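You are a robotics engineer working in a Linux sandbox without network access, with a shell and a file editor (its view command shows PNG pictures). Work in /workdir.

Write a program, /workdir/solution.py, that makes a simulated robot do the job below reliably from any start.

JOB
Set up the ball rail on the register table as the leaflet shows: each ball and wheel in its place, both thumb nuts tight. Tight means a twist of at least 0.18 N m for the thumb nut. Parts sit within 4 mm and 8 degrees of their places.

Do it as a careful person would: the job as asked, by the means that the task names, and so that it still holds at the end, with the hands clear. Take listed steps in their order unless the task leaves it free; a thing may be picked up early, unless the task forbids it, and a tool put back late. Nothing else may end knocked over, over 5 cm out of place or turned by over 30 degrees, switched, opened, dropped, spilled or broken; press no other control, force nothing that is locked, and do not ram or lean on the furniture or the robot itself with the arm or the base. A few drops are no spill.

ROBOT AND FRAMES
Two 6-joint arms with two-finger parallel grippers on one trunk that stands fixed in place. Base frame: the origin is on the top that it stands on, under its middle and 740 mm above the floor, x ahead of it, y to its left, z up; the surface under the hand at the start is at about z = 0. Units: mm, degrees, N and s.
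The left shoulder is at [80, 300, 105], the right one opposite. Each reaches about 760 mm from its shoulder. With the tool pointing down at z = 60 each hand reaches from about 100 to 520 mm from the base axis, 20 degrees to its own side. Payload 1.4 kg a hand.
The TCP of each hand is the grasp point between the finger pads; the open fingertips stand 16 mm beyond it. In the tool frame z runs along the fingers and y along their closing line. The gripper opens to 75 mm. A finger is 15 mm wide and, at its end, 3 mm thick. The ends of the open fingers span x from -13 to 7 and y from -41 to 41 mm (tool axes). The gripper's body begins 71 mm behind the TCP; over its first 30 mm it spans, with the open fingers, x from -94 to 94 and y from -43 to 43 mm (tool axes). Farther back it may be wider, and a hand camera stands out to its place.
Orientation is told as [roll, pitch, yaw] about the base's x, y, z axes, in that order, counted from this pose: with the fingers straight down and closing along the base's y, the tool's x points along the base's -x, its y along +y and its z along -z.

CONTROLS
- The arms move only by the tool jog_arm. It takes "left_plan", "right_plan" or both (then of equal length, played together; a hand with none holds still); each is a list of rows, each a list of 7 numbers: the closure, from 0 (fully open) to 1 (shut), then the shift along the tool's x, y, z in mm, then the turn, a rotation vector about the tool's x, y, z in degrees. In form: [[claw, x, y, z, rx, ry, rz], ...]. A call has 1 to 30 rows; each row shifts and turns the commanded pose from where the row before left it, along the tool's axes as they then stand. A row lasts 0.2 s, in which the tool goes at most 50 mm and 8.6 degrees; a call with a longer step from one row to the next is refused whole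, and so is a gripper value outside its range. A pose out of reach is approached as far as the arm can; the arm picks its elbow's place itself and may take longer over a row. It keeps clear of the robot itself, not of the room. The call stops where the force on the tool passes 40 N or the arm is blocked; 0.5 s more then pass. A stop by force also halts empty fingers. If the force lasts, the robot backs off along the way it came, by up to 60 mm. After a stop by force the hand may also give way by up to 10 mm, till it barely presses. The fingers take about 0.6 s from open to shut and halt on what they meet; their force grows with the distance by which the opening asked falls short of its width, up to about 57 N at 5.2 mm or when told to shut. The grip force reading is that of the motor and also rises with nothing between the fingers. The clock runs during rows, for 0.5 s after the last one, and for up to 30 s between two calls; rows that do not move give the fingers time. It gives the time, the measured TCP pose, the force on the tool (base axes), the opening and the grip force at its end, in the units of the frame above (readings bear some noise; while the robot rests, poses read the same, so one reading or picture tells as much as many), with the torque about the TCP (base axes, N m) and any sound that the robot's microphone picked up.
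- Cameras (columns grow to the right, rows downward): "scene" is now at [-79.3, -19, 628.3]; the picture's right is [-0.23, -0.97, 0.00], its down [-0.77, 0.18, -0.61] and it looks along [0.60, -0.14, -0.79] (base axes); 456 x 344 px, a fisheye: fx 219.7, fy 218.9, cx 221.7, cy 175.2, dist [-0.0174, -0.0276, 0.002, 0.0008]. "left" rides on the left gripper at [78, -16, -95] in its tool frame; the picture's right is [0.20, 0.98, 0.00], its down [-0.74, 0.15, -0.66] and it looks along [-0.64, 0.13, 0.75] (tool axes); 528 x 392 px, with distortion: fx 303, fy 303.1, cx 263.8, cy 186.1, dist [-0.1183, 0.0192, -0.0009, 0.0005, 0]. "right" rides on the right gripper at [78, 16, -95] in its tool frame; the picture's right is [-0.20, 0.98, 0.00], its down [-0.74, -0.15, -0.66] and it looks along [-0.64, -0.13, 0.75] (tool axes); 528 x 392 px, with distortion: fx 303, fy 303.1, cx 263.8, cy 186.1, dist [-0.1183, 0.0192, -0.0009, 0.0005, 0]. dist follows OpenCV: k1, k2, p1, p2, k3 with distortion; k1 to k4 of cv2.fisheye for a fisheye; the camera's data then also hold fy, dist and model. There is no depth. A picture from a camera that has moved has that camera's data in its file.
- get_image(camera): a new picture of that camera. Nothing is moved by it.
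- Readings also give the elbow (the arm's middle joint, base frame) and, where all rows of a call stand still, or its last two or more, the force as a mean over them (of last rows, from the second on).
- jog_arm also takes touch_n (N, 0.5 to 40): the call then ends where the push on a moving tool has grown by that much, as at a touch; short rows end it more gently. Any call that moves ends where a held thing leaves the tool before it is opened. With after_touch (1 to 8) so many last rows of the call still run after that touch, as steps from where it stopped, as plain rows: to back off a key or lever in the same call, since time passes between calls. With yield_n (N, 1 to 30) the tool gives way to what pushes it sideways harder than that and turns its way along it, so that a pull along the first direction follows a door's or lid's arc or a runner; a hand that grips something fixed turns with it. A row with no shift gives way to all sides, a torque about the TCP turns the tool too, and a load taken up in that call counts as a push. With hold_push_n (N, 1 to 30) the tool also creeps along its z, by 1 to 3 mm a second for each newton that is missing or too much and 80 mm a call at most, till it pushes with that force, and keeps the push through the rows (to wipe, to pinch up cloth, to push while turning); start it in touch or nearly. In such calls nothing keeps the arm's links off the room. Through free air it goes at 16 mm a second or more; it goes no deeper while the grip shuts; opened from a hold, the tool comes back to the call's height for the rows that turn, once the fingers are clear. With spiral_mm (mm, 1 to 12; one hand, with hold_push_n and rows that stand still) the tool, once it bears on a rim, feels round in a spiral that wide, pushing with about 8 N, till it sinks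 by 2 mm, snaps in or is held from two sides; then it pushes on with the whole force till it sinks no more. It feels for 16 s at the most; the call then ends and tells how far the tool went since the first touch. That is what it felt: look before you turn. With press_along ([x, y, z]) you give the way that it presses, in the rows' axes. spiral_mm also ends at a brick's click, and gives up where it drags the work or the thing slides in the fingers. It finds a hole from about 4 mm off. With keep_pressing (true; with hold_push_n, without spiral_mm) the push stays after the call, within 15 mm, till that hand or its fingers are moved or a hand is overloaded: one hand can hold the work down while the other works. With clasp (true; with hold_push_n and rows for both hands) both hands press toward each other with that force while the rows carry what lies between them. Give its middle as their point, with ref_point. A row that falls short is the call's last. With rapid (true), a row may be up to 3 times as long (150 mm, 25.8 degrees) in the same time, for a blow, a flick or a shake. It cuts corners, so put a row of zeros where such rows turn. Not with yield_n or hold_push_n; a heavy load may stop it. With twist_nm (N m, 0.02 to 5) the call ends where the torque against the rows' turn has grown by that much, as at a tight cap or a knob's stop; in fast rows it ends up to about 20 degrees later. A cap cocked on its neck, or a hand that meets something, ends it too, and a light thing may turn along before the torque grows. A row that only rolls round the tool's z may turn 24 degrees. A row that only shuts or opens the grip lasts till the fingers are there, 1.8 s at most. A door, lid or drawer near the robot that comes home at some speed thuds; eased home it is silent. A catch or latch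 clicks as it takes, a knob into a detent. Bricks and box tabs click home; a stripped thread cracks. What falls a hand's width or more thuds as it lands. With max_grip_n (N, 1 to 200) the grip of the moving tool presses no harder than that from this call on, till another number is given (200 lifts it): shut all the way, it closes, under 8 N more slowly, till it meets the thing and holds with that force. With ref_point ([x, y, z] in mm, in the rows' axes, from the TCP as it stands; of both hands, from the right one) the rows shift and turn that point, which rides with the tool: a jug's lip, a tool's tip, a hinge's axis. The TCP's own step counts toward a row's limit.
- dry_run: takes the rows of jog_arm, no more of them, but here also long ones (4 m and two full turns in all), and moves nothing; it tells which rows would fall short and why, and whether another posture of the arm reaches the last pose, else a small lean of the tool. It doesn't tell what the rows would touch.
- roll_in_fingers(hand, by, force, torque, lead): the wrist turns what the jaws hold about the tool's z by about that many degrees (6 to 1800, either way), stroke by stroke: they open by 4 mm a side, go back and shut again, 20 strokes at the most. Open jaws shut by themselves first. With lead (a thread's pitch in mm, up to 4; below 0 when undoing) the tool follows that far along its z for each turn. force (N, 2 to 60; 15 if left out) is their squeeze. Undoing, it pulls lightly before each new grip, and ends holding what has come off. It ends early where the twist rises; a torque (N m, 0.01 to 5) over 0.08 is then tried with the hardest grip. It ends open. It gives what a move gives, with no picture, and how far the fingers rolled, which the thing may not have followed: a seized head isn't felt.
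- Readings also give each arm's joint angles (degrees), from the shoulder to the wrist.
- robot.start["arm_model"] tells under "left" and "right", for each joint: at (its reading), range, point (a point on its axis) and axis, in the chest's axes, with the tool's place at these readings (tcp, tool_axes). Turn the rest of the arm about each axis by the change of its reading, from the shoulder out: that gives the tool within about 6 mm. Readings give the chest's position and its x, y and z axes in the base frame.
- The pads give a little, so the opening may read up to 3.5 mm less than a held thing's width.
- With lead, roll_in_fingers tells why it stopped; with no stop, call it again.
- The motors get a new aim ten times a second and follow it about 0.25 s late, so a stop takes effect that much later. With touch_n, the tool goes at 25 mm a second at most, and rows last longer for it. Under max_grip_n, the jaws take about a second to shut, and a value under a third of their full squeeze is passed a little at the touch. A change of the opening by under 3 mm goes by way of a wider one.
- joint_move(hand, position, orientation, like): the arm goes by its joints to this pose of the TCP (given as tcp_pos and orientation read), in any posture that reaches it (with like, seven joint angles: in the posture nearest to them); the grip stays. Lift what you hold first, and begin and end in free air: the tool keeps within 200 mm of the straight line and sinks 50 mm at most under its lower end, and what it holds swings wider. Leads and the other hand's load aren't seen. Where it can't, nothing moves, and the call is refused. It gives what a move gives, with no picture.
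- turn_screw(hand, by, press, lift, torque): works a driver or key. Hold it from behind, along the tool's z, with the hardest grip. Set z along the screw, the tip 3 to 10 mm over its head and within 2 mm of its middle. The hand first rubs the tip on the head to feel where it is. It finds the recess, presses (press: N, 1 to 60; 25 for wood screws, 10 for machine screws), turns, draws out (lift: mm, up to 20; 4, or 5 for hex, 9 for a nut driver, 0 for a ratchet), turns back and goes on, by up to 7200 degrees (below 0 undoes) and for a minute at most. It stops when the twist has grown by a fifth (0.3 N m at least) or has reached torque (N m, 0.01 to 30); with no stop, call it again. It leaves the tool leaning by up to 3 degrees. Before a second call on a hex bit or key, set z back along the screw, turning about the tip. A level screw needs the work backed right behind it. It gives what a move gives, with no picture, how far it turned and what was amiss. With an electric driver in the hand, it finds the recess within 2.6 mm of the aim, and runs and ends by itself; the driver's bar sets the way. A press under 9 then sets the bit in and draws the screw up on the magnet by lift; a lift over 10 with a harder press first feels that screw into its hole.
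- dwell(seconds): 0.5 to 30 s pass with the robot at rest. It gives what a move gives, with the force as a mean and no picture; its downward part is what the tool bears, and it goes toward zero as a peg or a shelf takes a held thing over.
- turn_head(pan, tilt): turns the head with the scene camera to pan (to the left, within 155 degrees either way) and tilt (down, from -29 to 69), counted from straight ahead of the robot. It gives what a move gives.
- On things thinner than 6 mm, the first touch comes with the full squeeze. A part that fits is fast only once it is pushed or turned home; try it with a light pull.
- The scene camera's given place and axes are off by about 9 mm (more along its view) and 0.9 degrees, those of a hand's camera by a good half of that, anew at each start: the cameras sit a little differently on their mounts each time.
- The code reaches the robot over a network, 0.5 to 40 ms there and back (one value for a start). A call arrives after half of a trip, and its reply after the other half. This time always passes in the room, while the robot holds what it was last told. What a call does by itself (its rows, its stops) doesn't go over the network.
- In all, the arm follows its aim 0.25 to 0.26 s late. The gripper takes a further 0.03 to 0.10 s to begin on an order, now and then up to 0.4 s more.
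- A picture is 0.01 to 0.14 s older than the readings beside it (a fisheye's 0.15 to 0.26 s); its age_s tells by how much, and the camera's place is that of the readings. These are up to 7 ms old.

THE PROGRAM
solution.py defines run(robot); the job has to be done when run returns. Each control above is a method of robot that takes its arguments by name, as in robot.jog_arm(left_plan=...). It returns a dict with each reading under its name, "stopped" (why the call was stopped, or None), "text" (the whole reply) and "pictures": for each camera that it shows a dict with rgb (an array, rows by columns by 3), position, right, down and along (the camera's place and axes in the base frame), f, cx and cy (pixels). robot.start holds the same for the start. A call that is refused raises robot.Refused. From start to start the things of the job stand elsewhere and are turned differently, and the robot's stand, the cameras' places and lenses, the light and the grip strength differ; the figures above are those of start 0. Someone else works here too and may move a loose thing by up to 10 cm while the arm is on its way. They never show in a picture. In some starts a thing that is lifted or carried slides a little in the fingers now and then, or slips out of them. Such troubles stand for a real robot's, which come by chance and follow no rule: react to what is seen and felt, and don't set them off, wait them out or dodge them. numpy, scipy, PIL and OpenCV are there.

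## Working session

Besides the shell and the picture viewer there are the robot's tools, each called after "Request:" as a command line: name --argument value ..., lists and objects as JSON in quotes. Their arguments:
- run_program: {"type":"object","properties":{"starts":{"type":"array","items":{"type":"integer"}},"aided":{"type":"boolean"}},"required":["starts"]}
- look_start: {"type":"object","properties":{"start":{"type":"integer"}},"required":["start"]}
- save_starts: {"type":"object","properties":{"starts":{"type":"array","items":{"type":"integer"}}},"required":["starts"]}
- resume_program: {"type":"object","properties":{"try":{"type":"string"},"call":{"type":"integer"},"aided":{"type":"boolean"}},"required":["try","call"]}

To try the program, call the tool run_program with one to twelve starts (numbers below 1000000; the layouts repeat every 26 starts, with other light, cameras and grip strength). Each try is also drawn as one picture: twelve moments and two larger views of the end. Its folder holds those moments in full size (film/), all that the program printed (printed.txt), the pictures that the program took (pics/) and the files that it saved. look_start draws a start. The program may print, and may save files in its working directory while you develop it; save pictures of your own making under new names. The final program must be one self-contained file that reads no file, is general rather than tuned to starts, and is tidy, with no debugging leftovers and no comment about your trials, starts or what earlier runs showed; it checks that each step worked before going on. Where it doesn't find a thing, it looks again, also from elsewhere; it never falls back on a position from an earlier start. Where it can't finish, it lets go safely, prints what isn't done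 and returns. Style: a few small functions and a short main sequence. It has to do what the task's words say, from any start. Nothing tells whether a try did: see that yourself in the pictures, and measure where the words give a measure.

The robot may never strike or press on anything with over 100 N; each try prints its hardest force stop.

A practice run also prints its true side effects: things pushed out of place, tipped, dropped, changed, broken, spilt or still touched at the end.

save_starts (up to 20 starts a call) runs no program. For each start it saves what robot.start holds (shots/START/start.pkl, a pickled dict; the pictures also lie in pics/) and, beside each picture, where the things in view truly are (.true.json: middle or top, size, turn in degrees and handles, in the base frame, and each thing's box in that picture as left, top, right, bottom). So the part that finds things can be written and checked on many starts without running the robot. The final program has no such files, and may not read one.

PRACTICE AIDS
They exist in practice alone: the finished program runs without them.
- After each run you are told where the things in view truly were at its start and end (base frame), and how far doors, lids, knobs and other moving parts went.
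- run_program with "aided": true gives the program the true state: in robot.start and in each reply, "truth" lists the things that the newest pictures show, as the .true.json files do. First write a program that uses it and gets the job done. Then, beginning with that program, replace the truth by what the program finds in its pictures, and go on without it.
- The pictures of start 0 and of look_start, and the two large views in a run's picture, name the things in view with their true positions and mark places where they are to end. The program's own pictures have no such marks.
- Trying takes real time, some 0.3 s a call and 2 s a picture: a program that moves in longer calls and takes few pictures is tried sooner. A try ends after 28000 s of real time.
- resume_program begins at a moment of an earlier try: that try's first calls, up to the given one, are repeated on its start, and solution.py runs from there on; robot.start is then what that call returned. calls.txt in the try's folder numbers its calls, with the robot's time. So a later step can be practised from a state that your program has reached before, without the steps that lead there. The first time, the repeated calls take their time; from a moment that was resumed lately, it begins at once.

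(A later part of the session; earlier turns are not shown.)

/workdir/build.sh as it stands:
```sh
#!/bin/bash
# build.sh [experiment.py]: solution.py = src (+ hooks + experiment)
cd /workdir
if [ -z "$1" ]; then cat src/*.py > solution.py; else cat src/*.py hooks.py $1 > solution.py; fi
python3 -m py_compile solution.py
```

```bash
cd /workdir; cat src/c_kin.py src/d_arm.py
```

```text
# ---------------------------------------------------------------- where the hands truly are

DOWN = np.diag([-1.0, 1.0, -1.0])
JOINTS = [0, 1, 3, 4, 5, 6]


def shifted(T, d):
    """T shifted by d[:3] and turned by d[3:] about its own origin, in the base's axes."""
    return frame(T[:3, 3] + d[:3], turn(d[3:]) @ T[:3, :3])


def offset(T, goal):
    """The shift and turn, in the base's axes, that lead from T to goal."""
    return np.r_[goal[:3, 3] - T[:3, 3], rotvec(goal[:3, :3] @ T[:3, :3].T)]


class Linkage:
    """An arm's joints, and what sightings of the table have taught about the errors of their readings.

    The error of the tool's pose is a Gaussian process: offsets and sag of the joints and misplaced
    mounts hold everywhere, and a small rest holds only near the posture in which it was seen.
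    """
    LOCAL = np.diag(np.square([0.7, 0.7, 0.7, 0.15, 0.15, 0.2]))
    PLAY = np.diag(np.square([0.3, 0.3, 0.3, 0.1, 0.1, 0.2]))

    def __init__(self, model, chest):
        self.at, self.range = np.array(model["at"])[JOINTS], np.array(model["range"])[JOINTS]
        self.points, self.axes = np.array(model["point"])[JOINTS] + chest, unit(np.array(model["axis"])[JOINTS])
        self.tool = frame(np.add(model["tcp"], chest), Rotation.from_matrix(np.transpose(model["tool_axes"])).as_matrix())
        self.base = self.points[0] * [1, 1, 0]
        self.sightings = []

    def chain(self, q):
        """The tool's pose, and a point and the axis of each joint."""
        T, points, axes = np.eye(4), [], []
        for p, a, R in zip(self.points, self.axes, turn(self.axes * (q - self.at)[:, None])):
            points.append(apply(T, p))
            axes.append(T[:3, :3] @ a)
            T = T @ frame(p - R @ p, R)
        return T @ self.tool, np.array(points), np.array(axes)

    @staticmethod
    def swing(T, points, axes):
        """How the tool at T moves for one degree about each of these axes."""
        return np.hstack([np.radians(np.cross(axes, T[:3, 3] - points)), axes]).T

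    def solve(self, goal):
        """The joint angles that read as this pose, and the room that they leave to their limits."""
        x, y, _ = goal[:3, 3] - self.base
        q = np.r_[np.degrees(np.arctan2(y, x)) * self.axes[0, 2], self.at[1:]]
        for _ in range(30):
            T, points, axes = self.chain(q)
            d = np.linalg.lstsq(self.swing(T, points, axes), offset(T, goal), rcond=1e-3)[0]
            q = q + d * min(1, 25 / np.abs(d).max(initial=1))
            if np.abs(d).max() < 0.1:
                return q, min(np.min(q - self.range[:, 0]), np.min(self.range[:, 1] - q))
        return q, -90

    def causes(self, q):
        """The tool's error for each of its lasting causes, at their usual sizes."""
        T, points, axes = self.chain(q)
        joints = self.swing(T, points, axes)
        lever = np.sum(np.cross(apply(T, -130 * Z) - points, -Z) * axes, 1) / 300
        return np.hstack([2.0 * joints, lever * joints, np.eye(6, 3) * [15, 15, 8], 0.7 * self.swing(T, self.base, np.eye(3)),
                          block_diag(0.7 * T[:3, :3], 0.3 * T[:3, :3])])

    def error(self, q):
        """The tool's true pose less the one that is read at these joint angles, and its covariance."""
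        angles = np.array([q] + [sighting[0] for sighting in self.sightings])
        causes = np.vstack([self.causes(q)] + [sighting[1] for sighting in self.sightings])
        near = np.exp(-0.5 * np.sum(((angles[:, None] - angles) / [20, 20, 20, 20, 20, 60]) ** 2, -1))
        K = causes @ causes.T + np.kron(near, self.LOCAL) + np.kron(np.eye(len(angles)), self.PLAY)
        if not self.sightings:
            return np.zeros(6), K
        information = block_diag(*[sighting[2] for sighting in self.sightings])
        gain = np.linalg.solve(np.eye(len(information)) + K[6:, 6:] @ information, K[6:, :6]).T
        return gain @ np.concatenate([sighting[3] for sighting in self.sightings]), K[:6, :6] - gain @ information @ K[6:, :6]

    def sight(self, pic, q, read, mount, anchor, pixels):
        """Fit the anchor, an outline in the base frame, to a hand's picture and learn from it; gives its share."""
        error, spread = self.error(q)
        tool = shifted(read, error)
        pivot, pic.pose = frame(tool[:3, 3]), tool @ mount
        found = fit(pic, placed(inv(pivot), anchor), pivot, spread, pixels, pixels // 8)
        if found.share > (0.5 if pixels else 0.35):
            step = offset(tool, pivot @ inv(found.pose) @ tool)
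            evidence = found.information @ (error + step) + np.linalg.solve(spread, step)
            self.sightings.append((q, self.causes(q), found.information, evidence))
            pic.pose = shifted(tool, step) @ mount
        return found.share


# ---------------------------------------------------------------- arms

class Trouble(Exception):
    """A step that did not work."""


def pointing(yaw, lean=0.0):
    """The tool's axes with its camera looking along yaw and its fingers leaning that way."""
    return turn(yaw * Z) @ turn(-lean * Y) @ DOWN


def raised(T, dz):
    return frame(dz * Z) @ T


def heading(v):
    return np.degrees(np.arctan2(v[1], v[0]))


def apart(A, B):
    """The level distance between two frames."""
    return np.linalg.norm(A[:2, 3] - B[:2, 3])


class Arm:
    """One arm with its hand and camera. Poses are true ones, as far as the table's sightings tell."""

    def __init__(self, cell, side):
        self.cell, self.side, self.sign = cell, side, 1 if side == "left" else -1
        self.linkage = Linkage(cell.state["arm_model"][side], cell.state["chest position"])
        self.mount = inv(self.read) @ Picture(cell.state["pictures"][side]).pose
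        self.home = frame((290, self.sign * 370, 115), pointing(0))
        self.claw, self.load, self.in_hand, self.origin = 0.0, None, None, None

    def reading(self, name):
        return np.array(self.cell.state[f"{self.side}_{name}"])

    @property
    def width(self):
        return float(self.reading("width"))

    @property
    def angles(self):
        return self.reading("joint angles")[JOINTS]

    @property
    def read(self):
        R = Rotation.from_euler("xyz", self.reading("orientation"), degrees=True).as_matrix()
        return frame(self.reading("tcp_pos"), R @ DOWN)

    @property
    def pose(self):
        return shifted(self.read, self.linkage.error(self.angles)[0])

    def holding(self, T):
        """The tool's pose with its load at T."""
        return T @ inv(self.in_hand)

    def polar(self, T):
        """The level distance and the bearing of T from the arm's foot."""
        way = (T[:3, 3] - self.linkage.base)[:2]
        return np.linalg.norm(way), heading(way)

    def roll(self, T):
        """How far the camera at this pose of the tool is turned away from looking outward."""
        return (heading(-T[:, 0]) - self.polar(T)[1] + 180) % 360 - 180

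    def as_read(self, goal):
        """What the readings are when the tool is truly at goal."""
        read = shifted(goal, -self.linkage.error(self.angles)[0])
        return shifted(goal, -self.linkage.error(self.linkage.solve(read)[0])[0])

    def reaches(self, *goals):
        return all(self.linkage.solve(self.as_read(goal))[1] > 2 for goal in goals)

    def clears_body(self, *goals):
        """Whether the hand keeps clear of the robot at these poses, with some room to spare."""
        inward = frame(turn(self.polar(goals[-1])[1] * Z) @ (-8 * X))
        way = [self.read] + [self.as_read(T) for T in (self.outside(goals[0]), *[inward @ goal for goal in goals])]
        return not any("fall short" in key for key in self.cell.robot.dry_run(**{self.side + "_plan": self.rows(way)}))

    def outside(self, T):
        """T, moved away from the arm's foot if it is close to it."""
        radius, bearing = self.polar(T)
        return frame(turn(bearing * Z) @ (max(0, 190 - radius) * X)) @ T

    def leaning(self, T):
        """T, with the fingers leaning outward as far as it takes to reach it."""
        axis = turn(self.polar(T)[1] * Z) @ -Y
        for lean in range(0, 41, 4):
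            if self.reaches(goal := shifted(T, np.r_[0, 0, 0, lean * axis])):
                return goal
        raise Trouble(f"the {self.side} arm cannot reach {np.round(T[:3, 3])}")

    def aloft(self, T):
        """T, raised till the hand and its load pass over all that stands on the bench."""
        points = np.vstack([hand_parts(30)[0], CAMERA] + ([apply(self.in_hand, self.load.box)] if self.load else []))
        return raised(T, max(0, self.cell.top + 10 - apply(T, points)[:, 2].min()))

    def rows(self, way):
        return [[self.claw, *map(float, step_of(inv(a) @ b))] for a, b in zip(way, way[1:])]

    def jog(self, way, **options):
        """Move through these poses, given as they read, one a row. Tells whether twist_nm stopped the move."""
        rows = self.rows([self.read, *way])
        for first in range(0, len(rows), 30):
            stopped = self.cell.call("jog_arm", **{self.side + "_plan": rows[first:first + 30]}, **options)["stopped"]
            if stopped and "twist_nm" in options and "torque" in stopped:
                return True
            if stopped:
                raise Trouble(f"the {self.side} arm was {stopped}")
        return False

    def go(self, *goals, pace=None):
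        """Move through the goals, starting and ending gently at each."""
        way, pace = [self.read], pace or (28 if self.load else 40)
        for goal in map(self.as_read, goals):
            start, leg = way[-1], offset(way[-1], goal)
            if abs(leg[5]) > 90 and abs(self.roll(shifted(start, leg / 2))) > 120:
                leg[3:] *= 1 - 360 / np.linalg.norm(leg[3:])
            shares = np.ones(int(max(np.linalg.norm(leg[:3]) / pace, np.linalg.norm(leg[3:]) / min(8, pace / 4)) + 0.95) + 1)
            shares[[0, -1]] = 0.5
            way += [shifted(start, share * leg) for share in np.cumsum(shares) / shares.sum()]
        self.jog(way[1:])

    def miss(self, goal):
        way = offset(self.pose, goal)
        return max(np.linalg.norm(way[:3]), 2 * np.linalg.norm(way[3:]))

    def settle(self, goal, within=1.5, tries=3):
        """Creep up on a goal close by, without pressing on if something is in the way."""
        for _ in range(tries):
            before = self.miss(goal)
            if before <= within:
                return
            self.go(goal)
            if self.miss(goal) > max(2, 0.7 * before):
                return

    def move(self, goal, within=3, pace=None):
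        self.go(goal, pace=pace)
        self.settle(goal, within)

    def travel(self, goal, *then):
        """Go to goal over the top of all that stands on the bench."""
        start, end = self.aloft(self.pose), self.aloft(goal)
        way = [self.pose]
        for T in (start, self.outside(start), self.outside(end), end):
            if np.linalg.norm(T[:3, 3] - way[-1][:3, 3]) > 4 and np.linalg.norm(T[:3, 3] - goal[:3, 3]) > 4:
                way.append(self.leaning(T))
        self.go(*way[1:], goal, *then)

    def park(self):
        if self.miss(self.home) > 15:
            self.travel(self.home)

    def open(self, width=75):
        self.claw, self.load = 1 - width / 75, None
        self.jog([self.read] * 3, max_grip_n=200)

    def grip(self, kind):
        self.claw = 1.0
        self.jog([self.read] * 5, max_grip_n=kind.squeeze)
        if abs(self.width - kind.width + 0.5) > 3:
            raise Trouble(f"the fingers missed the {kind.name}")

    def picture(self, data, width):
        """A picture of the hand's camera in the tool's frame, less what the hand hides."""
        pic = Picture(data)
        pic.pose = self.mount
        for part in hand_parts(width):
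            pic.hide(part)
        return pic

    def look(self):
        """A picture whose pose is checked against the table if that shows. It also updates the load's place."""
        pic = self.picture(self.cell.call("get_image", camera=self.side)["pictures"][self.side], self.width)
        if self.load:
            found = measure(pic, self.load, self.in_hand, 20, self.load.play)
            if found.share < 0.25 or abs(self.width - self.load.width) > 4:
                raise Trouble(f"the {self.load.name} is not where it was in the fingers")
            self.in_hand = found.pose
            pic.hide(apply(self.in_hand, self.load.box))
        pic.pose = self.pose @ self.mount
        self.cell.hide_robot(pic, [arm for arm in self.cell.arms if arm is not self])
        if len(seen_edges(pic, self.cell.anchor, np.eye(4))[0]) > 90:
            self.linkage.sight(pic, self.angles, self.read, self.mount, self.cell.anchor, 0)
        return pic

    def look_at(self, T):
        """A picture of the place T, with the open hand well above it."""
        radius, bearing = self.polar(T)
        yaw = bearing - self.sign * (90 if radius < 170 else 0)
        self.cell.make_way(self)
        self.claw = 0.0
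        self.travel(frame(self.linkage.base + turn(bearing * Z) @ (np.clip(radius - 20, 180, 320), 0, 100), pointing(yaw)))
        return self.look()

    def calibrate(self, views):
        """Learn the camera's mount from the fingers and the arm's errors from the table, seen from these poses."""
        shots = []
        for view in views:
            self.travel(self.leaning(view))
            shots.append((self.cell.call("get_image", camera=self.side)["pictures"][self.side], self.angles, self.read))
        pic = Picture({**shots[0][0], "rgb": np.mean([shot[0]["rgb"] for shot in shots], 0)})
        pic.pose = self.mount
        fingers = fit(pic, finger_outline(75), np.eye(4), [5, 5, 5, 0.4, 0.4, 0.4], 24)
        if fingers.share < 0.6:
            raise Trouble(f"the {self.side} camera does not show its fingers clearly")
        self.mount = inv(fingers.pose) @ self.mount
        for pixels in (64, 16):
            for data, angles, read in shots:
                self.linkage.sightings = [sighting for sighting in self.linkage.sightings if sighting[0] is not angles]
                self.linkage.sight(self.picture(data, 75), angles, read, self.mount, self.cell.anchor, pixels)
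        if len(self.linkage.sightings) < len(views) - 1:
            raise Trouble(f"the {self.side} camera does not find the register table")


class Cell:
    """The robot, the table and what has been put on it."""

    def __init__(self, robot):
        self.robot, self.state = robot, dict(robot.start)
        self.arms = [Arm(self, "left"), Arm(self, "right")]
        self.table = self.anchor = self.view = None
        self.top, self.filled, self.troubled = STUD_TOP, [], False

    def call(self, name, **arguments):
        reply = getattr(self.robot, name)(**arguments)
        self.state.update(reply)
        return reply

    def hide_robot(self, pic, arms):
        """Leave the robot's trunk and feet and these arms out of the picture."""
        pic.hide(corners((-55, -55, 0), (55, 55, 60)))
        for arm in self.arms:
            pic.hide(arm.linkage.base + corners((-40, -105, 0), (40, 105, 5)))
        for arm in arms:
            tool, joints, _ = arm.linkage.chain(arm.angles)
            for a, b in zip([arm.linkage.base, *joints[1:]], joints[1:]):
                pic.hide(np.vstack([end + corners([-25] * 3, [25] * 3) for end in (a, b)]), 1)
            pic.hide(apply(tool, corners((-40, -70, -140), (30, 70, 16))), 1)

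    def overview(self):
        """A new picture of the head's camera."""
        self.view = Picture(self.call("get_image", camera="scene")["pictures"]["scene"])
        self.view.hide(corners((-50, -50, 0), (50, 50, 300)))
        self.hide_robot(self.view, self.arms)
        return self.view

    def seat(self, y, z, yaw=90):
        """A frame on the line of the studs."""
        return self.table @ frame((0, y, z), turn(yaw * Z))

    def arm_for(self, T, liked=None):
        """The liked arm if T is well within its reach, else the nearer one."""
        return liked if liked and liked.polar(T)[0] < 480 else min(self.arms, key=lambda arm: arm.polar(T)[0])

    def make_way(self, arm):
        for other in self.arms:
            if other is not arm:
                other.park()
```

```bash
cd /workdir; cat src/e_steps.py src/f_main.py
```

```text
# ---------------------------------------------------------------- finding things

def on_table(cell, points, rim=0):
    x, y, _ = np.moveaxis(apply(inv(cell.table), points), -1, 0)
    return (abs(x + 5) < 52 + rim) & (abs(y) < 207 + rim)


def candidates(cell, pic, kind, count, near=None):
    """The likeliest places of a thing of this kind in the picture, other than in its seat."""
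    found = []
    for score, T in spots(pic, kind, np.arange(-90, 90, 3) if kind in BARS else [heading(cell.table[:, 1])], cell.table):
        x, y, _ = apply(inv(cell.table), T[:3, 3])
        score -= 0.3 * on_table(cell, T[:3, 3]) + max(0, cell.arm_for(T).polar(T)[0] - 400) / 300
        if -320 < x < 340 and abs(y) < 470 and not any(apart(T, seat) < 16 for seat in cell.filled):
            found.append((score - (0 if near is None else apart(T, near) / 500), T))
    return [T for _, T in sorted(found, key=lambda spot: -spot[0])[:count]]


def grounded(cell, pic, kind, T):
    """T, slid along the line of sight to the height of what the thing lies on."""
    height = kind.rest
    if kind in BALLS:
        uv = pic.project(circle(T[:3, 3] - 7 * Z, 15)[0])
        u, v = np.round(uv[pic.shows(uv)]).astype(int).T
        height = kind.rest if pic.shade("wood")[v, u].sum() > 0.3 * len(u) else 11
    if on_table(cell, T[:3, 3]):
        height = TABLE_TOP + (11 if kind in BALLS else kind.rest)
    sight = T[:3, 3] - pic.pose[:3, 3]
    return frame(sight * (height - T[2, 3]) / sight[2]) @ T


def examine(arm, kind, guess):
    """Look at a place; gives the picture and the pose of such a thing there, if there is one."""
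    pic = arm.look_at(guess)
    for T in candidates(arm.cell, pic, kind, 3, guess):
        found = measure(pic, kind, grounded(arm.cell, pic, kind, T), 30 if kind in BARS else 12)
        if found.share > 0.45 and (kind in BARS + BALLS or coloured(pic, kind, found.pose) > 0.4):
            return pic, found.pose
    return pic, None


def glimpses(cell):
    """Pictures of the bench from ever other places, each with how many of its candidates are worth a look."""
    yield cell.view, 1
    cell.make_way(None)
    yield cell.overview(), 3
    for bearing in (-20, 20, 55, 95):
        for arm in cell.arms:
            for radius in (200, 340) if bearing < 90 else (200,):
                yield arm.look_at(frame(arm.linkage.base + turn(-arm.sign * bearing * Z) @ (radius * X))), 1
    cell.make_way(None)
    yield cell.overview(), 5


def find(cell, kind, liked=None):
    """The arm that has found a thing of this kind, its picture, and the thing's pose."""
    for view, count in glimpses(cell):
        for guess in candidates(cell, view, kind, count, frame(liked.linkage.base) if liked else None):
            arm = cell.arm_for(guess, liked)
            pic, T = examine(arm, kind, guess)
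            if T is not None and cell.arm_for(T, arm) is not arm:
                arm = cell.arm_for(T)
                pic, T = examine(arm, kind, T)
            cell.view.hide(apply(guess if T is None else T, kind.box), 1)
            if T is not None:
                return arm, pic, T
    raise Trouble(f"no {kind.name} is to be seen")


def holes(kind):
    return [STUD_SPAN * X, -STUD_SPAN * X] if kind in BARS else [0 * X]


def in_place(arm, kind, seat):
    """Look whether such a thing sits in the seat."""
    pic = arm.look_at(seat)
    found = measure(pic, kind, seat, 8, (0.5, 0.5, 4, 1, 1, 0.1) if kind is NUT else None)
    miss = np.linalg.norm(apply(found.pose, holes(kind)) - apply(seat, holes(kind)), axis=1).max()
    if kind in BALLS:
        return found.share > 0.35 and miss < 7
    return found.share > 0.4 and miss < 3.5 and (kind in BARS or coloured(pic, kind, found.pose) > 0.4)


# ---------------------------------------------------------------- picking up and setting down

def heights(cell, pic):
    """How high things may stand on each cell of the bench's grid."""
    ground = np.dstack([np.ones(BENCH.shape[:2]), np.zeros(BENCH.shape[:2])])
    for view in (cell.view, pic):
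        layers, shown = from_above(view, np.dstack([view.shade("bench"), view.shade("wood")]), 15)
        ground[shown] = layers[shown]
    taken = cv2.morphologyEx(np.uint8(ground.sum(-1) < 0.4), cv2.MORPH_OPEN, np.ones((4, 4)))
    height = np.where(taken, 16 + 1.5 * CELL * cv2.distanceTransform(taken, cv2.DIST_L2, 3), 8 * ground[..., 1])
    x = apply(inv(cell.table), BENCH)[..., 0]
    height = np.where(on_table(cell, BENCH, 8), np.where(abs(x) < 20, 40, np.where(x > 35, 18, 12)), height)
    return cv2.dilate(np.float32(height), np.ones((3, 3)))


def crowding(height, tool, *widths):
    """How deep the hand at this pose would reach into things, opened to these widths."""
    points = np.vstack([(part[:, None] + np.linspace(0, 1, 8)[:, None, None, None] * (part - part[:, None])).reshape(-1, 3)
                        for width in widths for part in hand_parts(width)] + [CAMERA])
    points = apply(tool, points)
    i, j = np.clip(np.round((points - BENCH[0, 0])[:, :2] / CELL).astype(int), 0, np.array(height.shape) - 1).T
    return np.max(height[i, j] + 4 - points[:, 2], initial=0)


def grip_pose(kind, T, R):
    return frame(apply(T, kind.hold[0] * Z), R) @ frame(-kind.hold[1] * Z)


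def grips(arm, kind, T):
    """The tool's axes with which the thing can be gripped, each with how little it is liked."""
    radius, bearing = arm.polar(T)
    leans, rolls = (-20, -30) if radius < 125 else (0, 10, 20, 30, -15, -30), range(-90, 91, 15)
    if kind in BARS + WHEELS:
        return [(abs(lean), T[:3, :3] @ pointing(0, lean)) for lean in leans]
    if kind is NUT:
        return [(abs(lean) + abs(roll) / 30, pointing(bearing + roll, lean)) for roll in rolls for lean in leans]
    return [(abs(lean) / 2 + abs(roll) / 30, pointing(bearing, lean) @ turn(roll * Z)) for roll in rolls for lean in leans]


def choose_grip(arm, pic, kind, T):
    """The tool's pose for the best grip that the arm reaches."""
    pic.hide(apply(T, kind.box), 5)
    height = heights(arm.cell, pic)
    tools = [(dislike, grip_pose(kind, T, R)) for dislike, R in grips(arm, kind, T)]
    weight = 0 if kind in BARS + WHEELS else 5
    for _, tool in sorted(tools, key=lambda grip: grip[0] + weight * crowding(height, grip[1], kind.width, kind.width + 14)):
        hover = tool @ frame(-35 * Z)
        if arm.reaches(tool, hover, raised(tool, 52 if kind in BARS else 24)) and arm.clears_body(hover, tool):
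            return tool
    raise Trouble(f"the {arm.side} hand cannot grip the {kind.name}")


def pick(arm, pic, kind, T):
    """Pick up the thing at T, as seen in that picture."""
    if abs(arm.roll(T @ frame(R=DOWN))) > 90:
        T = T @ frame(R=turn(180 * Z))
    tool = choose_grip(arm, pic, kind, T)
    if kind not in BARS + WHEELS:
        T = frame(T[:3, 3], turn((heading(tool[:, 1]) - 90) * Z))
    arm.travel(tool @ frame(-35 * Z))
    found = measure(arm.look(), kind, T, 10)
    if found.share < 0.4 or apart(found.pose, T) > 10:
        raise Trouble(f"the {kind.name} has been moved")
    tool = found.pose @ inv(T) @ tool
    arm.open(kind.width + 14)
    arm.move(tool @ frame(-20 * Z), 2, pace=14)
    arm.move(tool, 1.5, pace=10)
    if arm.miss(tool) > 5:
        raise Trouble(f"the fingers do not get down beside the {kind.name}")
    arm.grip(kind)
    arm.load, arm.origin, arm.in_hand = kind, found.pose, inv(arm.pose) @ found.pose
    arm.in_hand[1, 3] = 0
    arm.move(raised(arm.pose, 24), 5, pace=14)


def fetch(cell, kind, liked=None):
    """Find such a thing and pick it up; gives the arm that holds it."""
    arm, pic, T = find(cell, kind, liked)
    pick(arm, pic, kind, T)
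    return arm


def carry(arm, goal):
    """Bring the load above the goal. A bar is turned beside the table, where there is room for it."""
    cell, here = arm.cell, arm.pose @ arm.in_hand
    if arm.load not in BARS:
        return arm.travel(arm.leaning(arm.aloft(arm.holding(goal))))
    start, end = (frame([*T[:2, 3], 70 if on_table(cell, T[:3, 3], 20) else 52], turn(heading(T[:, 0]) * Z)) for T in (here, goal))
    arm.move(arm.holding(start), 5, pace=20)
    if apart(start, end) > 30:
        arm.look()
        aside = [frame(apply(cell.table, (30, arm.sign * 345, 70)), T[:3, :3]) for T in (start, end)]
        arm.go(*map(arm.holding, (*aside, end)))


def let_go(arm):
    """Open the fingers a little and draw them back."""
    arm.open(min(75, arm.width + 11))
    arm.move(arm.leaning(arm.pose @ frame(-35 * Z)), 6, pace=25)


def set_down(arm, T):
    carry(arm, T)
    arm.move(arm.holding(raised(T, 15)), 2, pace=14)
    arm.move(arm.holding(raised(T, -1)), 2, pace=5)
    let_go(arm)


def wiggle(arm, radius):
    """Circle ever wider, up to radius, and come back to the middle."""
    n = int(6 * radius) + 6
    k = np.arange(1, n + 1)
    size = np.minimum(np.minimum(k / (n - 4), 1), (n - k) / 2)
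    arm.jog([shifted(arm.read, s * np.array([radius * np.cos(a), radius * np.sin(a), 0, 0, 0, np.sin(0.6 * a)])) for a, s in zip(k, size)])


def lower(arm, seat, rim):
    """Lower the load into its seat, feeling the way past what may catch it rim above that."""
    def lack():
        return apply(inv(seat) @ arm.pose @ arm.in_hand, holes(arm.load))[:, 2].max()

    over = raised(seat, rim + 4)
    for radius in (2.5, 3.5, 5, 5):
        arm.move(arm.holding(over), 2, pace=12)
        arm.look()
        arm.settle(arm.holding(over), 1.0, 4)
        arm.go(arm.holding(raised(seat, max(rim - 10, -4))), pace=4)
        if lack() > rim - 3.3:
            wiggle(arm, radius)
        if lack() <= rim - 3.3:
            return arm.go(raised(arm.pose, -lack() - 2), pace=5)
    raise Trouble(f"the {arm.load.name} does not go into its place")


def aim_round(arm, seat):
    """Choose the most upright lean, along the rail, at which the tool brings a ball or a wheel to the seat."""
    for lean in range(0, 31, 5):
        arm.in_hand[:3, :3] = (seat[:3, :3] @ pointing(0, lean)).T @ seat[:3, :3]
        if arm.reaches(arm.holding(seat), arm.holding(raised(seat, 20))):
            return
    raise Trouble(f"the {arm.side} hand cannot bring the {arm.load.name} to its place")


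def free_spot(cell, pic):
    """A place on the bench in front of the table with room around it, which both hands reach."""
    height = heights(cell, pic)
    places = [cell.table @ frame((x, y, 0)) for x in (-105, -130) for y in (10, -10, 30, -35, 55)]
    return min(places, key=lambda T: np.sum(height[np.linalg.norm(BENCH - T[:3, 3], axis=-1) < 42] > 10))


def facing(arm, T):
    """T, turned so that the hand that holds a nut there looks outward."""
    return frame(T[:3, 3], turn(arm.polar(T)[1] * Z))


# ---------------------------------------------------------------- the steps

def find_table(cell):
    """Find the table from the head, and tie both hands' readings to it."""
    cell.call("turn_head", pan=0, tilt=62)
    found = spots(cell.overview(), TABLE, np.arange(60, 121, 2))
    if not found:
        raise Trouble("the register table is not to be seen")
    cell.table = found[0][1] @ frame((0, -5, 0), turn(-90 * Z))
    cell.anchor = placed(cell.table, TABLE.outline)
    views = [((-45, 150, 115), 0), ((-35, 70, 90), 45), ((0, 0, 85), 90), ((-10, 160, 95), 80)]
    for arm in cell.arms:
        arm.calibrate([cell.table @ frame((x, arm.sign * y, z), pointing(-arm.sign * yaw)) for (x, y, z), yaw in views])
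        arm.park()
    cell.overview()


def put_bar(cell, kind, seats):
    arm = fetch(cell, kind)
    seat = seats[0] @ frame(R=turn((90 + arm.sign * 90) * Z))
    carry(arm, seat)
    lower(arm, seat, STUD_TOP - seat[2, 3])
    let_go(arm)
    return arm


def put_ball(cell, kind, seats):
    arm = fetch(cell, kind)
    seat = min(seats, key=lambda seat: arm.polar(seat)[0]) @ frame(10 * Z, turn((90 + arm.sign * 90) * Z))
    aim_round(arm, seat)
    arm.travel(frame(cell.table[:3, :3] @ (-45, 0, 18)) @ arm.holding(seat), arm.holding(raised(seat, 18)))
    arm.look()
    arm.move(arm.holding(raised(seat, 10)), 2, pace=10)
    arm.move(arm.holding(seat), 2.5, pace=8)
    let_go(arm)
    return arm


def put_nut(cell, kind, seats):
    arm = cell.arm_for(seats[0])
    holder, pic, T = find(cell, kind, arm)
    pick(holder, pic, kind, T)
    if holder is not arm:
        spot = free_spot(cell, pic)
        set_down(holder, facing(holder, spot))
        pic, T = examine(arm, kind, spot)
        if T is None:
            raise Trouble("the thumb nut is not where it was set down")
        pick(arm, pic, kind, T)
    seat = facing(arm, seats[0])
    carry(arm, seat)
    lower(arm, seat, STUD_TOP - THREAD_TOP)
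    let_go(arm)
    return arm


def put_wheel(cell, kind, seats):
    arm = fetch(cell, kind)
    seat = seats[0] @ frame(R=turn((90 + arm.sign * 90) * Z))
    aim_round(arm, seat)
    carry(arm, seat)
    arm.look()
    arm.move(arm.leaning(arm.holding(raised(seat, 33))), 1.5, pace=14)
    lower(arm, seat, 9.5)
    let_go(arm)
    return arm


def place(cell, put, kind, seats):
    """Put a thing of this kind into each of the seats, and see that it sits there."""
    def empty():
        return [seat for seat in seats if not any(np.allclose(seat, other) for other in cell.filled)]

    def check(arm):
        cell.filled += [seat for seat in empty() if in_place(arm or cell.arm_for(seat), kind, seat)]

    if cell.troubled:
        check(None)
    while count := len(empty()):
        check(put(cell, kind, empty()))
        if len(empty()) == count:
            raise Trouble(f"the {kind.name} is not in its place")


def lay_bar(cell, kind, height):
    seat = cell.seat(0, height)
    place(cell, put_bar, kind, [seat])
    cell.filled.pop()
    parts = [placed(cell.table, table_outline(False)), placed(cell.seat(0, RAIL_SEAT), rail_outline(kind is KEEPER))]
    cell.anchor = np.concatenate(parts + ([placed(seat, KEEPER.outline)] if kind is KEEPER else []))


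def drop_balls(cell, kind, pockets):
    place(cell, put_ball, kind, [cell.seat((4 - pocket) * POCKET_PITCH, TABLE_TOP + 11) for pocket in pockets])


def start_nut(cell, side):
    place(cell, put_nut, NUT, [cell.seat(side * STUD_SPAN, THREAD_TOP)])
    cell.top = THREAD_TOP + 26


def set_wheel(cell, kind, side):
    place(cell, put_wheel, kind, [cell.seat(side * FORK_SPAN, TABLE_TOP + 22)])


def around_nut(arm, seat, rolls):
    """The tool's poses, as they read, with the fingers around the nut on that seat."""
    bearing = arm.polar(seat)[1]
    return [arm.as_read(grip_pose(NUT, raised(seat, 2), pointing(bearing + roll))) for roll in rolls]


def cinch(arm, friction):
    """Turn on in small steps; tells whether the twist has reached 0.38 N m beyond the wrist's friction."""
    while arm.roll(arm.pose) > -115:
        arm.jog([arm.read @ frame(R=turn(4 * Z))])
        if arm.reading("moment")[2] > friction + 0.38:
            return True
    return False


def tighten_nut(cell, side):
    """Screw the nut down stroke by stroke till it is tight."""
    seat = cell.seat(side * STUD_SPAN, NUT_SEAT)
    arm = cell.arm_for(seat)
    start = grip_pose(NUT, raised(seat, 3), pointing(arm.polar(seat)[1] + 112))
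    cell.make_way(arm)
    arm.travel(raised(start, 25))
    arm.look()
    arm.open(46)
    arm.move(start, 1.5, pace=10)
    frictions = [0.08]
    for _ in range(18):
        arm.grip(NUT)
        if not arm.jog(around_nut(arm, seat, np.linspace(104, -88, 25)), twist_nm=0.17):
            frictions.append(arm.reading("moment")[2])
        elif cinch(arm, max(0.05, np.median(frictions))):
            let_go(arm)
            if not in_place(arm, NUT, seat):
                raise Trouble("the thumb nut has stuck above the keeper bar")
            return
        arm.open(46)
        roll = arm.roll(arm.pose)
        arm.jog(around_nut(arm, seat, np.linspace(roll, 112, int((112 - roll) / 7.5) + 2)))
        arm.settle(start, 2)
    raise Trouble("the thumb nut does not get tight")


# ---------------------------------------------------------------- the job

STEPS = [("find the register table", find_table),
         ("ball rail on the studs", lay_bar, RAIL, RAIL_SEAT),
         ("steel balls in pockets 1 and 2", drop_balls, STEEL_BALL, (1, 2)),
         ("glass balls in pockets 3 and 4", drop_balls, GLASS_BALL, (3, 4)),
         ("plastic balls in pockets 5 to 7", drop_balls, PLASTIC_BALL, (5, 6, 7)),
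         ("keeper bar on the studs", lay_bar, KEEPER, KEEPER_SEAT),
         ("left thumb nut on its stud", start_nut, 1),
         ("left thumb nut tight", tighten_nut, 1),
         ("right thumb nut on its stud", start_nut, -1),
         ("right thumb nut tight", tighten_nut, -1),
         ("rubber wheel in the left fork", set_wheel, RUBBER_WHEEL, 1),
         ("brush wheel in the right fork", set_wheel, BRUSH_WHEEL, -1)]


def clear_hands(cell):
    """Put back what the hands still hold, and park them."""
    for arm in sorted(cell.arms, key=lambda arm: -arm.miss(arm.home)):
        if arm.load and arm.width > arm.load.width - 5:
            set_down(arm, arm.origin)
        elif arm.width < 70:
            let_go(arm)
        arm.open()
        arm.park()


def attempt(cell, step, *arguments):
    """Do a step, starting it afresh with free hands if it goes wrong; tells whether it got done."""
    cell.troubled = False
    for _ in range(6):
        try:
            if cell.troubled:
                clear_hands(cell)
                cell.overview()
            step(cell, *arguments)
            return True
        except (Trouble, cell.robot.Refused) as trouble:
            print("Trouble:", trouble)
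            cell.troubled = True
    return False


def run(robot):
    cell = Cell(robot)
    to_do = list(STEPS)
    while to_do and attempt(cell, *to_do[0][1:]):
        to_do.pop(0)
    attempt(cell, clear_hands)
    print("Not done: " + "; ".join(step[0] for step in to_do) if to_do else "The ball rail is set up.")
```

```bash
cd /workdir; cat hooks.py ed.py dl.py; head -30 runs/022_start0/printed.txt; cat x2.py
```

```text
# ================================================================ development hooks
import pickle, time, sys, traceback
np.set_printoptions(suppress=True, precision=2, linewidth=220)
N = [0]; LOG = []; T0 = time.time()
class Counted:
    def __init__(self, robot): self.robot, self.start, self.Refused = robot, robot.start, robot.Refused
    def __getattr__(self, name):
        def call(**a):
            N[0] += 1
            r = getattr(self.robot, name)(**a)
            for l in r['text'].split('\n'):
                if name != 'dry_run' and any(w in l for w in ('reach', 'stop', 'sound', 'heard', 'click', 'thud', 'roll', 'felt', 'sank', 'left the')) and not l.startswith('stopped: None'): print(f'   [{N[0]}] !', l[:400])
            return r
        return call
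_init = Cell.__init__
def init(self, robot): _init(self, Counted(robot))
Cell.__init__ = init
def checkpoint(cell, name):
    robot, cell.robot = cell.robot, None
    state = {k: v for k, v in cell.state.items() if k != 'pictures'}
    pickle.dump(dict(n=N[0], state=state, view=cell.view.__dict__, cell={k: v for k, v in cell.__dict__.items() if k not in ('arms', 'state', 'robot', 'view')and not isinstance(v,Kind)},
                     arms=[{**{k: v for k, v in a.__dict__.items() if k not in ('cell', 'linkage', 'load')}, 'load': a.load and a.load.name, 'sightings': a.linkage.sightings} for a in cell.arms]), open(f'cp_{name}.pkl', 'wb'))
    cell.robot = robot; print(f'#### checkpoint {name} call {N[0]} t={cell.state["time"]} real={time.time()-T0:.0f}')
def restore(robot, path):
    d = pickle.load(open(path, 'rb')); cell = Cell.__new__(Cell); cell.robot = Counted(robot); cell.view = Picture.__new__(Picture); cell.view.__dict__.update(d['view']); cell.state = {**d['state'], **robot.start}; cell.__dict__.update(d['cell']); cell.arms = []; N[0] = d['n']
    kinds = {k.name: k for k in globals().values() if isinstance(k, Kind)}
    for a in d['arms']:
        arm = Arm.__new__(Arm); arm.cell = cell; arm.linkage = Linkage(cell.state['arm_model'][a['side']], cell.state['chest position'])
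        arm.linkage.sightings = a.pop('sightings'); arm.__dict__.update(a); arm.load = kinds.get(a['load']); cell.arms.append(arm)
    return cell
_fit = fit
def fit(pic, outline, T, spread, pixels=0, degrees=0):
    r = _fit(pic, outline, T, spread, pixels, degrees)
    who = sys._getframe(1).f_code.co_name; who = sys._getframe(2).f_code.co_name + '_' + sys._getframe(1).f_locals['kind'].tone if who == 'measure' else who
    print(f'   [{N[0]}] fit {who} n={len(outline)} share {r.share:.2f} step', step_of(inv(T) @ r.pose))
    im = (255 * (np.clip(pic.rgb, 0, 255) / 255) ** .75).astype(np.uint8)[..., ::-1].copy()
    im[pic.hidden > 0] = im[pic.hidden > 0] * 0.8 + np.array([30, 0, 0])
    im = cv2.resize(im, None, fx=1.5, fy=1.5, interpolation=cv2.INTER_CUBIC)
    p, uv, n, c, w = seen_edges(pic, outline, r.pose)
    if len(p):
        off, cl = find_edges(pic, uv, n, c, 2)
        for q, a, b in zip(uv, off, cl): cv2.circle(im, tuple(int(v) for v in np.round(((q + .5) * 1.5 - .5) * 8)), 7, (0, 255, 0) if abs(a) < 1 and b > .4 else (0, 0, 255), -1, cv2.LINE_AA, 3)
    LOG.append(0); cv2.imwrite(f'f{N[0]:03d}_{len(LOG):03d}_{who}.jpg', im if pic.fisheye else im[::-1, ::-1])
    return r

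_look = Arm.look
LOOKS = []
def look(self):
    try:
        pic = None; pic = _look(self); return pic
    finally:
        d = self.cell.state['pictures'][self.side]
        LOOKS.append(dict(n=N[0], side=self.side, data={**d, 'rgb': cv2.imencode('.png', d['rgb'])[1]}, pose=None if pic is None else pic.pose, mount=self.mount, tool=self.pose, width=float(self.reading('width')),
                          load=self.load and self.load.name, in_hand=self.in_hand, table=self.cell.table, who=sys._getframe(1).f_code.co_name))
        pickle.dump(LOOKS[-1], open(f'look{N[0]:03d}.pkl', 'wb'))
Arm.look = look

_fit_ball = fit_ball
def fit_ball(pic, kind, T, spread):
    r = _fit_ball(pic, kind, T, spread); who = sys._getframe(2).f_code.co_name + '_' + kind.tone
    print(f'   [{N[0]}] ball {who} share {r.share:.2f} step', (inv(T) @ r.pose)[:3, 3])
    im = (255 * (np.clip(pic.rgb, 0, 255) / 255) ** .75).astype(np.uint8)[..., ::-1].copy()
    im = cv2.resize(im, None, fx=1.5, fy=1.5, interpolation=cv2.INTER_CUBIC)
    for q in pic.project(circle(r.pose[:3, 3], 11, unit(r.pose[:3, 3] - pic.pose[:3, 3]))[0]): cv2.circle(im, tuple(int(v) for v in np.round(((q + .5) * 1.5 - .5) * 8)), 7, (0, 255, 255), -1, cv2.LINE_AA, 3)
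    LOG.append(0); cv2.imwrite(f'f{N[0]:03d}_{len(LOG):03d}_{who}.jpg', im[::-1, ::-1])
    return r
_go = Arm.go
def go(self, *goals, **a):
    try: _go(self, *goals, **a)
    finally:
        with open('moves.txt', 'a') as f:
            print(f'[{N[0]}] {self.side[0]} {sys._getframe(1).f_code.co_name}<{sys._getframe(2).f_code.co_name} goal', goals[-1][:3, 3].round(1), rotvec(goals[-1][:3, :3] @ DOWN).round(0), 'miss', offset(self.pose, goals[-1]).round(1), 'F', self.reading('ft_force'), 'w', self.reading('width'), file=f)
Arm.go = go

def traced(name, show):
    f = globals()[name]
    def g(*a, **k):
        r = f(*a, **k); print(f'   [{N[0]}] {name}', show(r, *a, **k)); return r
    globals()[name] = g
traced('choose_grip', lambda r, arm, pic, kind, T: (arm.side, kind.name, T[:3, 3], 'lean %.0f roll %.0f' % (np.degrees(np.arccos(min(1, -r[2, 2]))), arm.roll(r))))
traced('in_place', lambda r, arm, kind, seat: (kind.name, bool(r)))
traced('wiggle', lambda r, arm, radius: (radius, (arm.pose @ arm.in_hand)[:3, 3]))
traced('lower', lambda r, arm, seat, rim: step_of(inv(seat) @ arm.pose @ arm.in_hand))
traced('cinch', lambda r, arm, friction: (r, friction, arm.reading('moment')))
_attempt = attempt
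def attempt(cell, step, *a):
    r = _attempt(cell, step, *a); cell.done = getattr(cell, 'done', 0) + 1
    checkpoint(cell, str(cell.done)); return r
def resume(robot, path, done, until=99):
    cell = restore(robot, path); cell.done = done
    for step in STEPS[done:until]:
        if not attempt(cell, *step[1:]): print('FAILED', step[0]); break
    attempt(cell, clear_hands)
def sub(f,a,b,n=1):
    s=open(f).read(); assert a in s,(f,a); open(f,'w').write(s.replace(a,b) if n==0 else s.replace(a,b,n))
def between(f,a,b,new):
    s=open(f).read(); i=s.index(a); j=s.index(b,i) if b else len(s); open(f,'w').write(s[:i]+new+s[j:])
import pickle,glob,cv2,numpy as np,sys
exec(''.join(open(f).read() for f in sorted(glob.glob('/workdir/src/*.py'))))
np.set_printoptions(suppress=True,precision=2,linewidth=220)
def load_look(f):
    d=pickle.load(open(f,'rb')); data={**d['data'],'rgb':cv2.imdecode(d['data']['rgb'],1)}
    pic=Picture(data); pic.pose=d['mount']
    for part in hand_parts(d['width']): pic.hide(part)
    pic.pose=d['pose'] if d['pose'] is not None else d['tool']@d['mount']
    return pic,d
def show(pic,g=.75): return (255*(np.clip(pic.rgb,0,255)/255)**g).astype(np.uint8)[...,::-1].copy()
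   [214] fit sight n=2160 share 0.63 step [-0.76  0.27  0.29 -0.01 -0.06  0.17]
   [214] fit examine_black n=154 share 0.72 step [ 0.24  1.48  0.06  0.19 -0.05  0.  ]
   [215] choose_grip ('left', 'thumb nut', array([336.52, 158.24,   0.06]), 'lean 0 roll -0')
   [217] fit pick_black n=154 share 0.73 step [ 0.69  0.61 -0.05 -0.08  0.13  0.  ]
   [225] fit look_black n=154 share 0.50 step [-0.9  -0.07 -0.13 -0.03  0.23 -0.  ]
   [225] fit sight n=2160 share 0.60 step [-0.4  -0.64  0.45 -0.08 -0.06 -0.24]
   [229] wiggle (2.5, array([244.  ,  75.52,  50.59]))
   [232] fit look_black n=154 share 0.53 step [-0.14 -0.08  0.1  -0.1   0.12 -0.  ]
   [232] fit sight n=2160 share 0.60 step [ 0.24  0.44  0.05  0.09 -0.11  0.13]
   [235] lower [-0.57  0.04  0.82  0.08  0.07  0.01]
   [240] fit sight n=2160 share 0.57 step [ 0.49  0.55 -0.05 -0.01 -0.14  0.05]
   [240] fit in_place_black n=154 share 0.78 step [ 0.8  -0.05  0.61  0.47  0.35  0.  ]
   [240] in_place ('thumb nut', True)
#### checkpoint 7 call 240 t=310.4 real=45
   [242] fit sight n=2160 share 0.60 step [-0.01 -0.34  0.15  0.27 -0.22 -0.04]
   [295] ! stopped in row 24 (left hand): the torque grew by the amount asked; the commanded pose is now the measured one
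   [300] cinch (True, 0.05, array([ 0.27, -0.06,  0.49]))
   [304] fit sight n=2160 share 0.58 step [ 0.52  0.24 -0.03 -0.01 -0.14  0.19]
   [304] fit in_place_black n=154 share 0.74 step [ 0.66 -0.08  0.11  0.73  0.3   0.  ]
   [304] in_place ('thumb nut', True)
#### checkpoint 8 call 304 t=508.4 real=293
   [307] fit examine_black n=154 share 0.07 step [ 7.34  0.36  0.    0.   -0.    0.  ]
   [307] fit examine_black n=154 share 0.05 step [ 8.56 -2.75  0.02  0.    0.01  0.  ]
   [307] fit examine_black n=154 share 0.04 step [ 0.98 -0.18 -0.    0.    0.    0.  ]
   [311] fit examine_black n=154 share 0.08 step [ 6.28 -0.14  0.   -0.    0.   -0.  ]
   [311] fit examine_black n=154 share 0.05 step [-3.31 -4.85  0.02  0.   -0.    0.  ]
   [311] fit examine_black n=154 share 0.04 step [-1.11 -2.88  0.01  0.   -0.   -0.  ]
   [312] ! right hand out of reach, approached as far as the arm can: row 7 (row 7: the arm would meet the robot's body; short by 9.0 mm and 4.0 degrees)
   [313] fit examine_black n=154 share 0.11 step [ 2.29  5.69 -0.02 -0.01  0.   -0.  ]
   [313] fit examine_black n=154 share 0.15 step [-1.18 -1.78  0.01  0.01  0.01  0.  ]

def run(robot):
    resume(robot, '/workdir/runs/017_start0/cp_keeper.pkl', 6)
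```

```bash
cd /workdir; ./build.sh x0.py; cat x0.py; nproc; free -g; ls shots
```

```text
2
               total        used        free      shared  buff/cache   available
Mem:               3           0           3           0           0           3
Swap:              0           0           0
0
1
10
11
12
13
14
15
16
17
18
19
2
3
4
5
6
7
8
9
```

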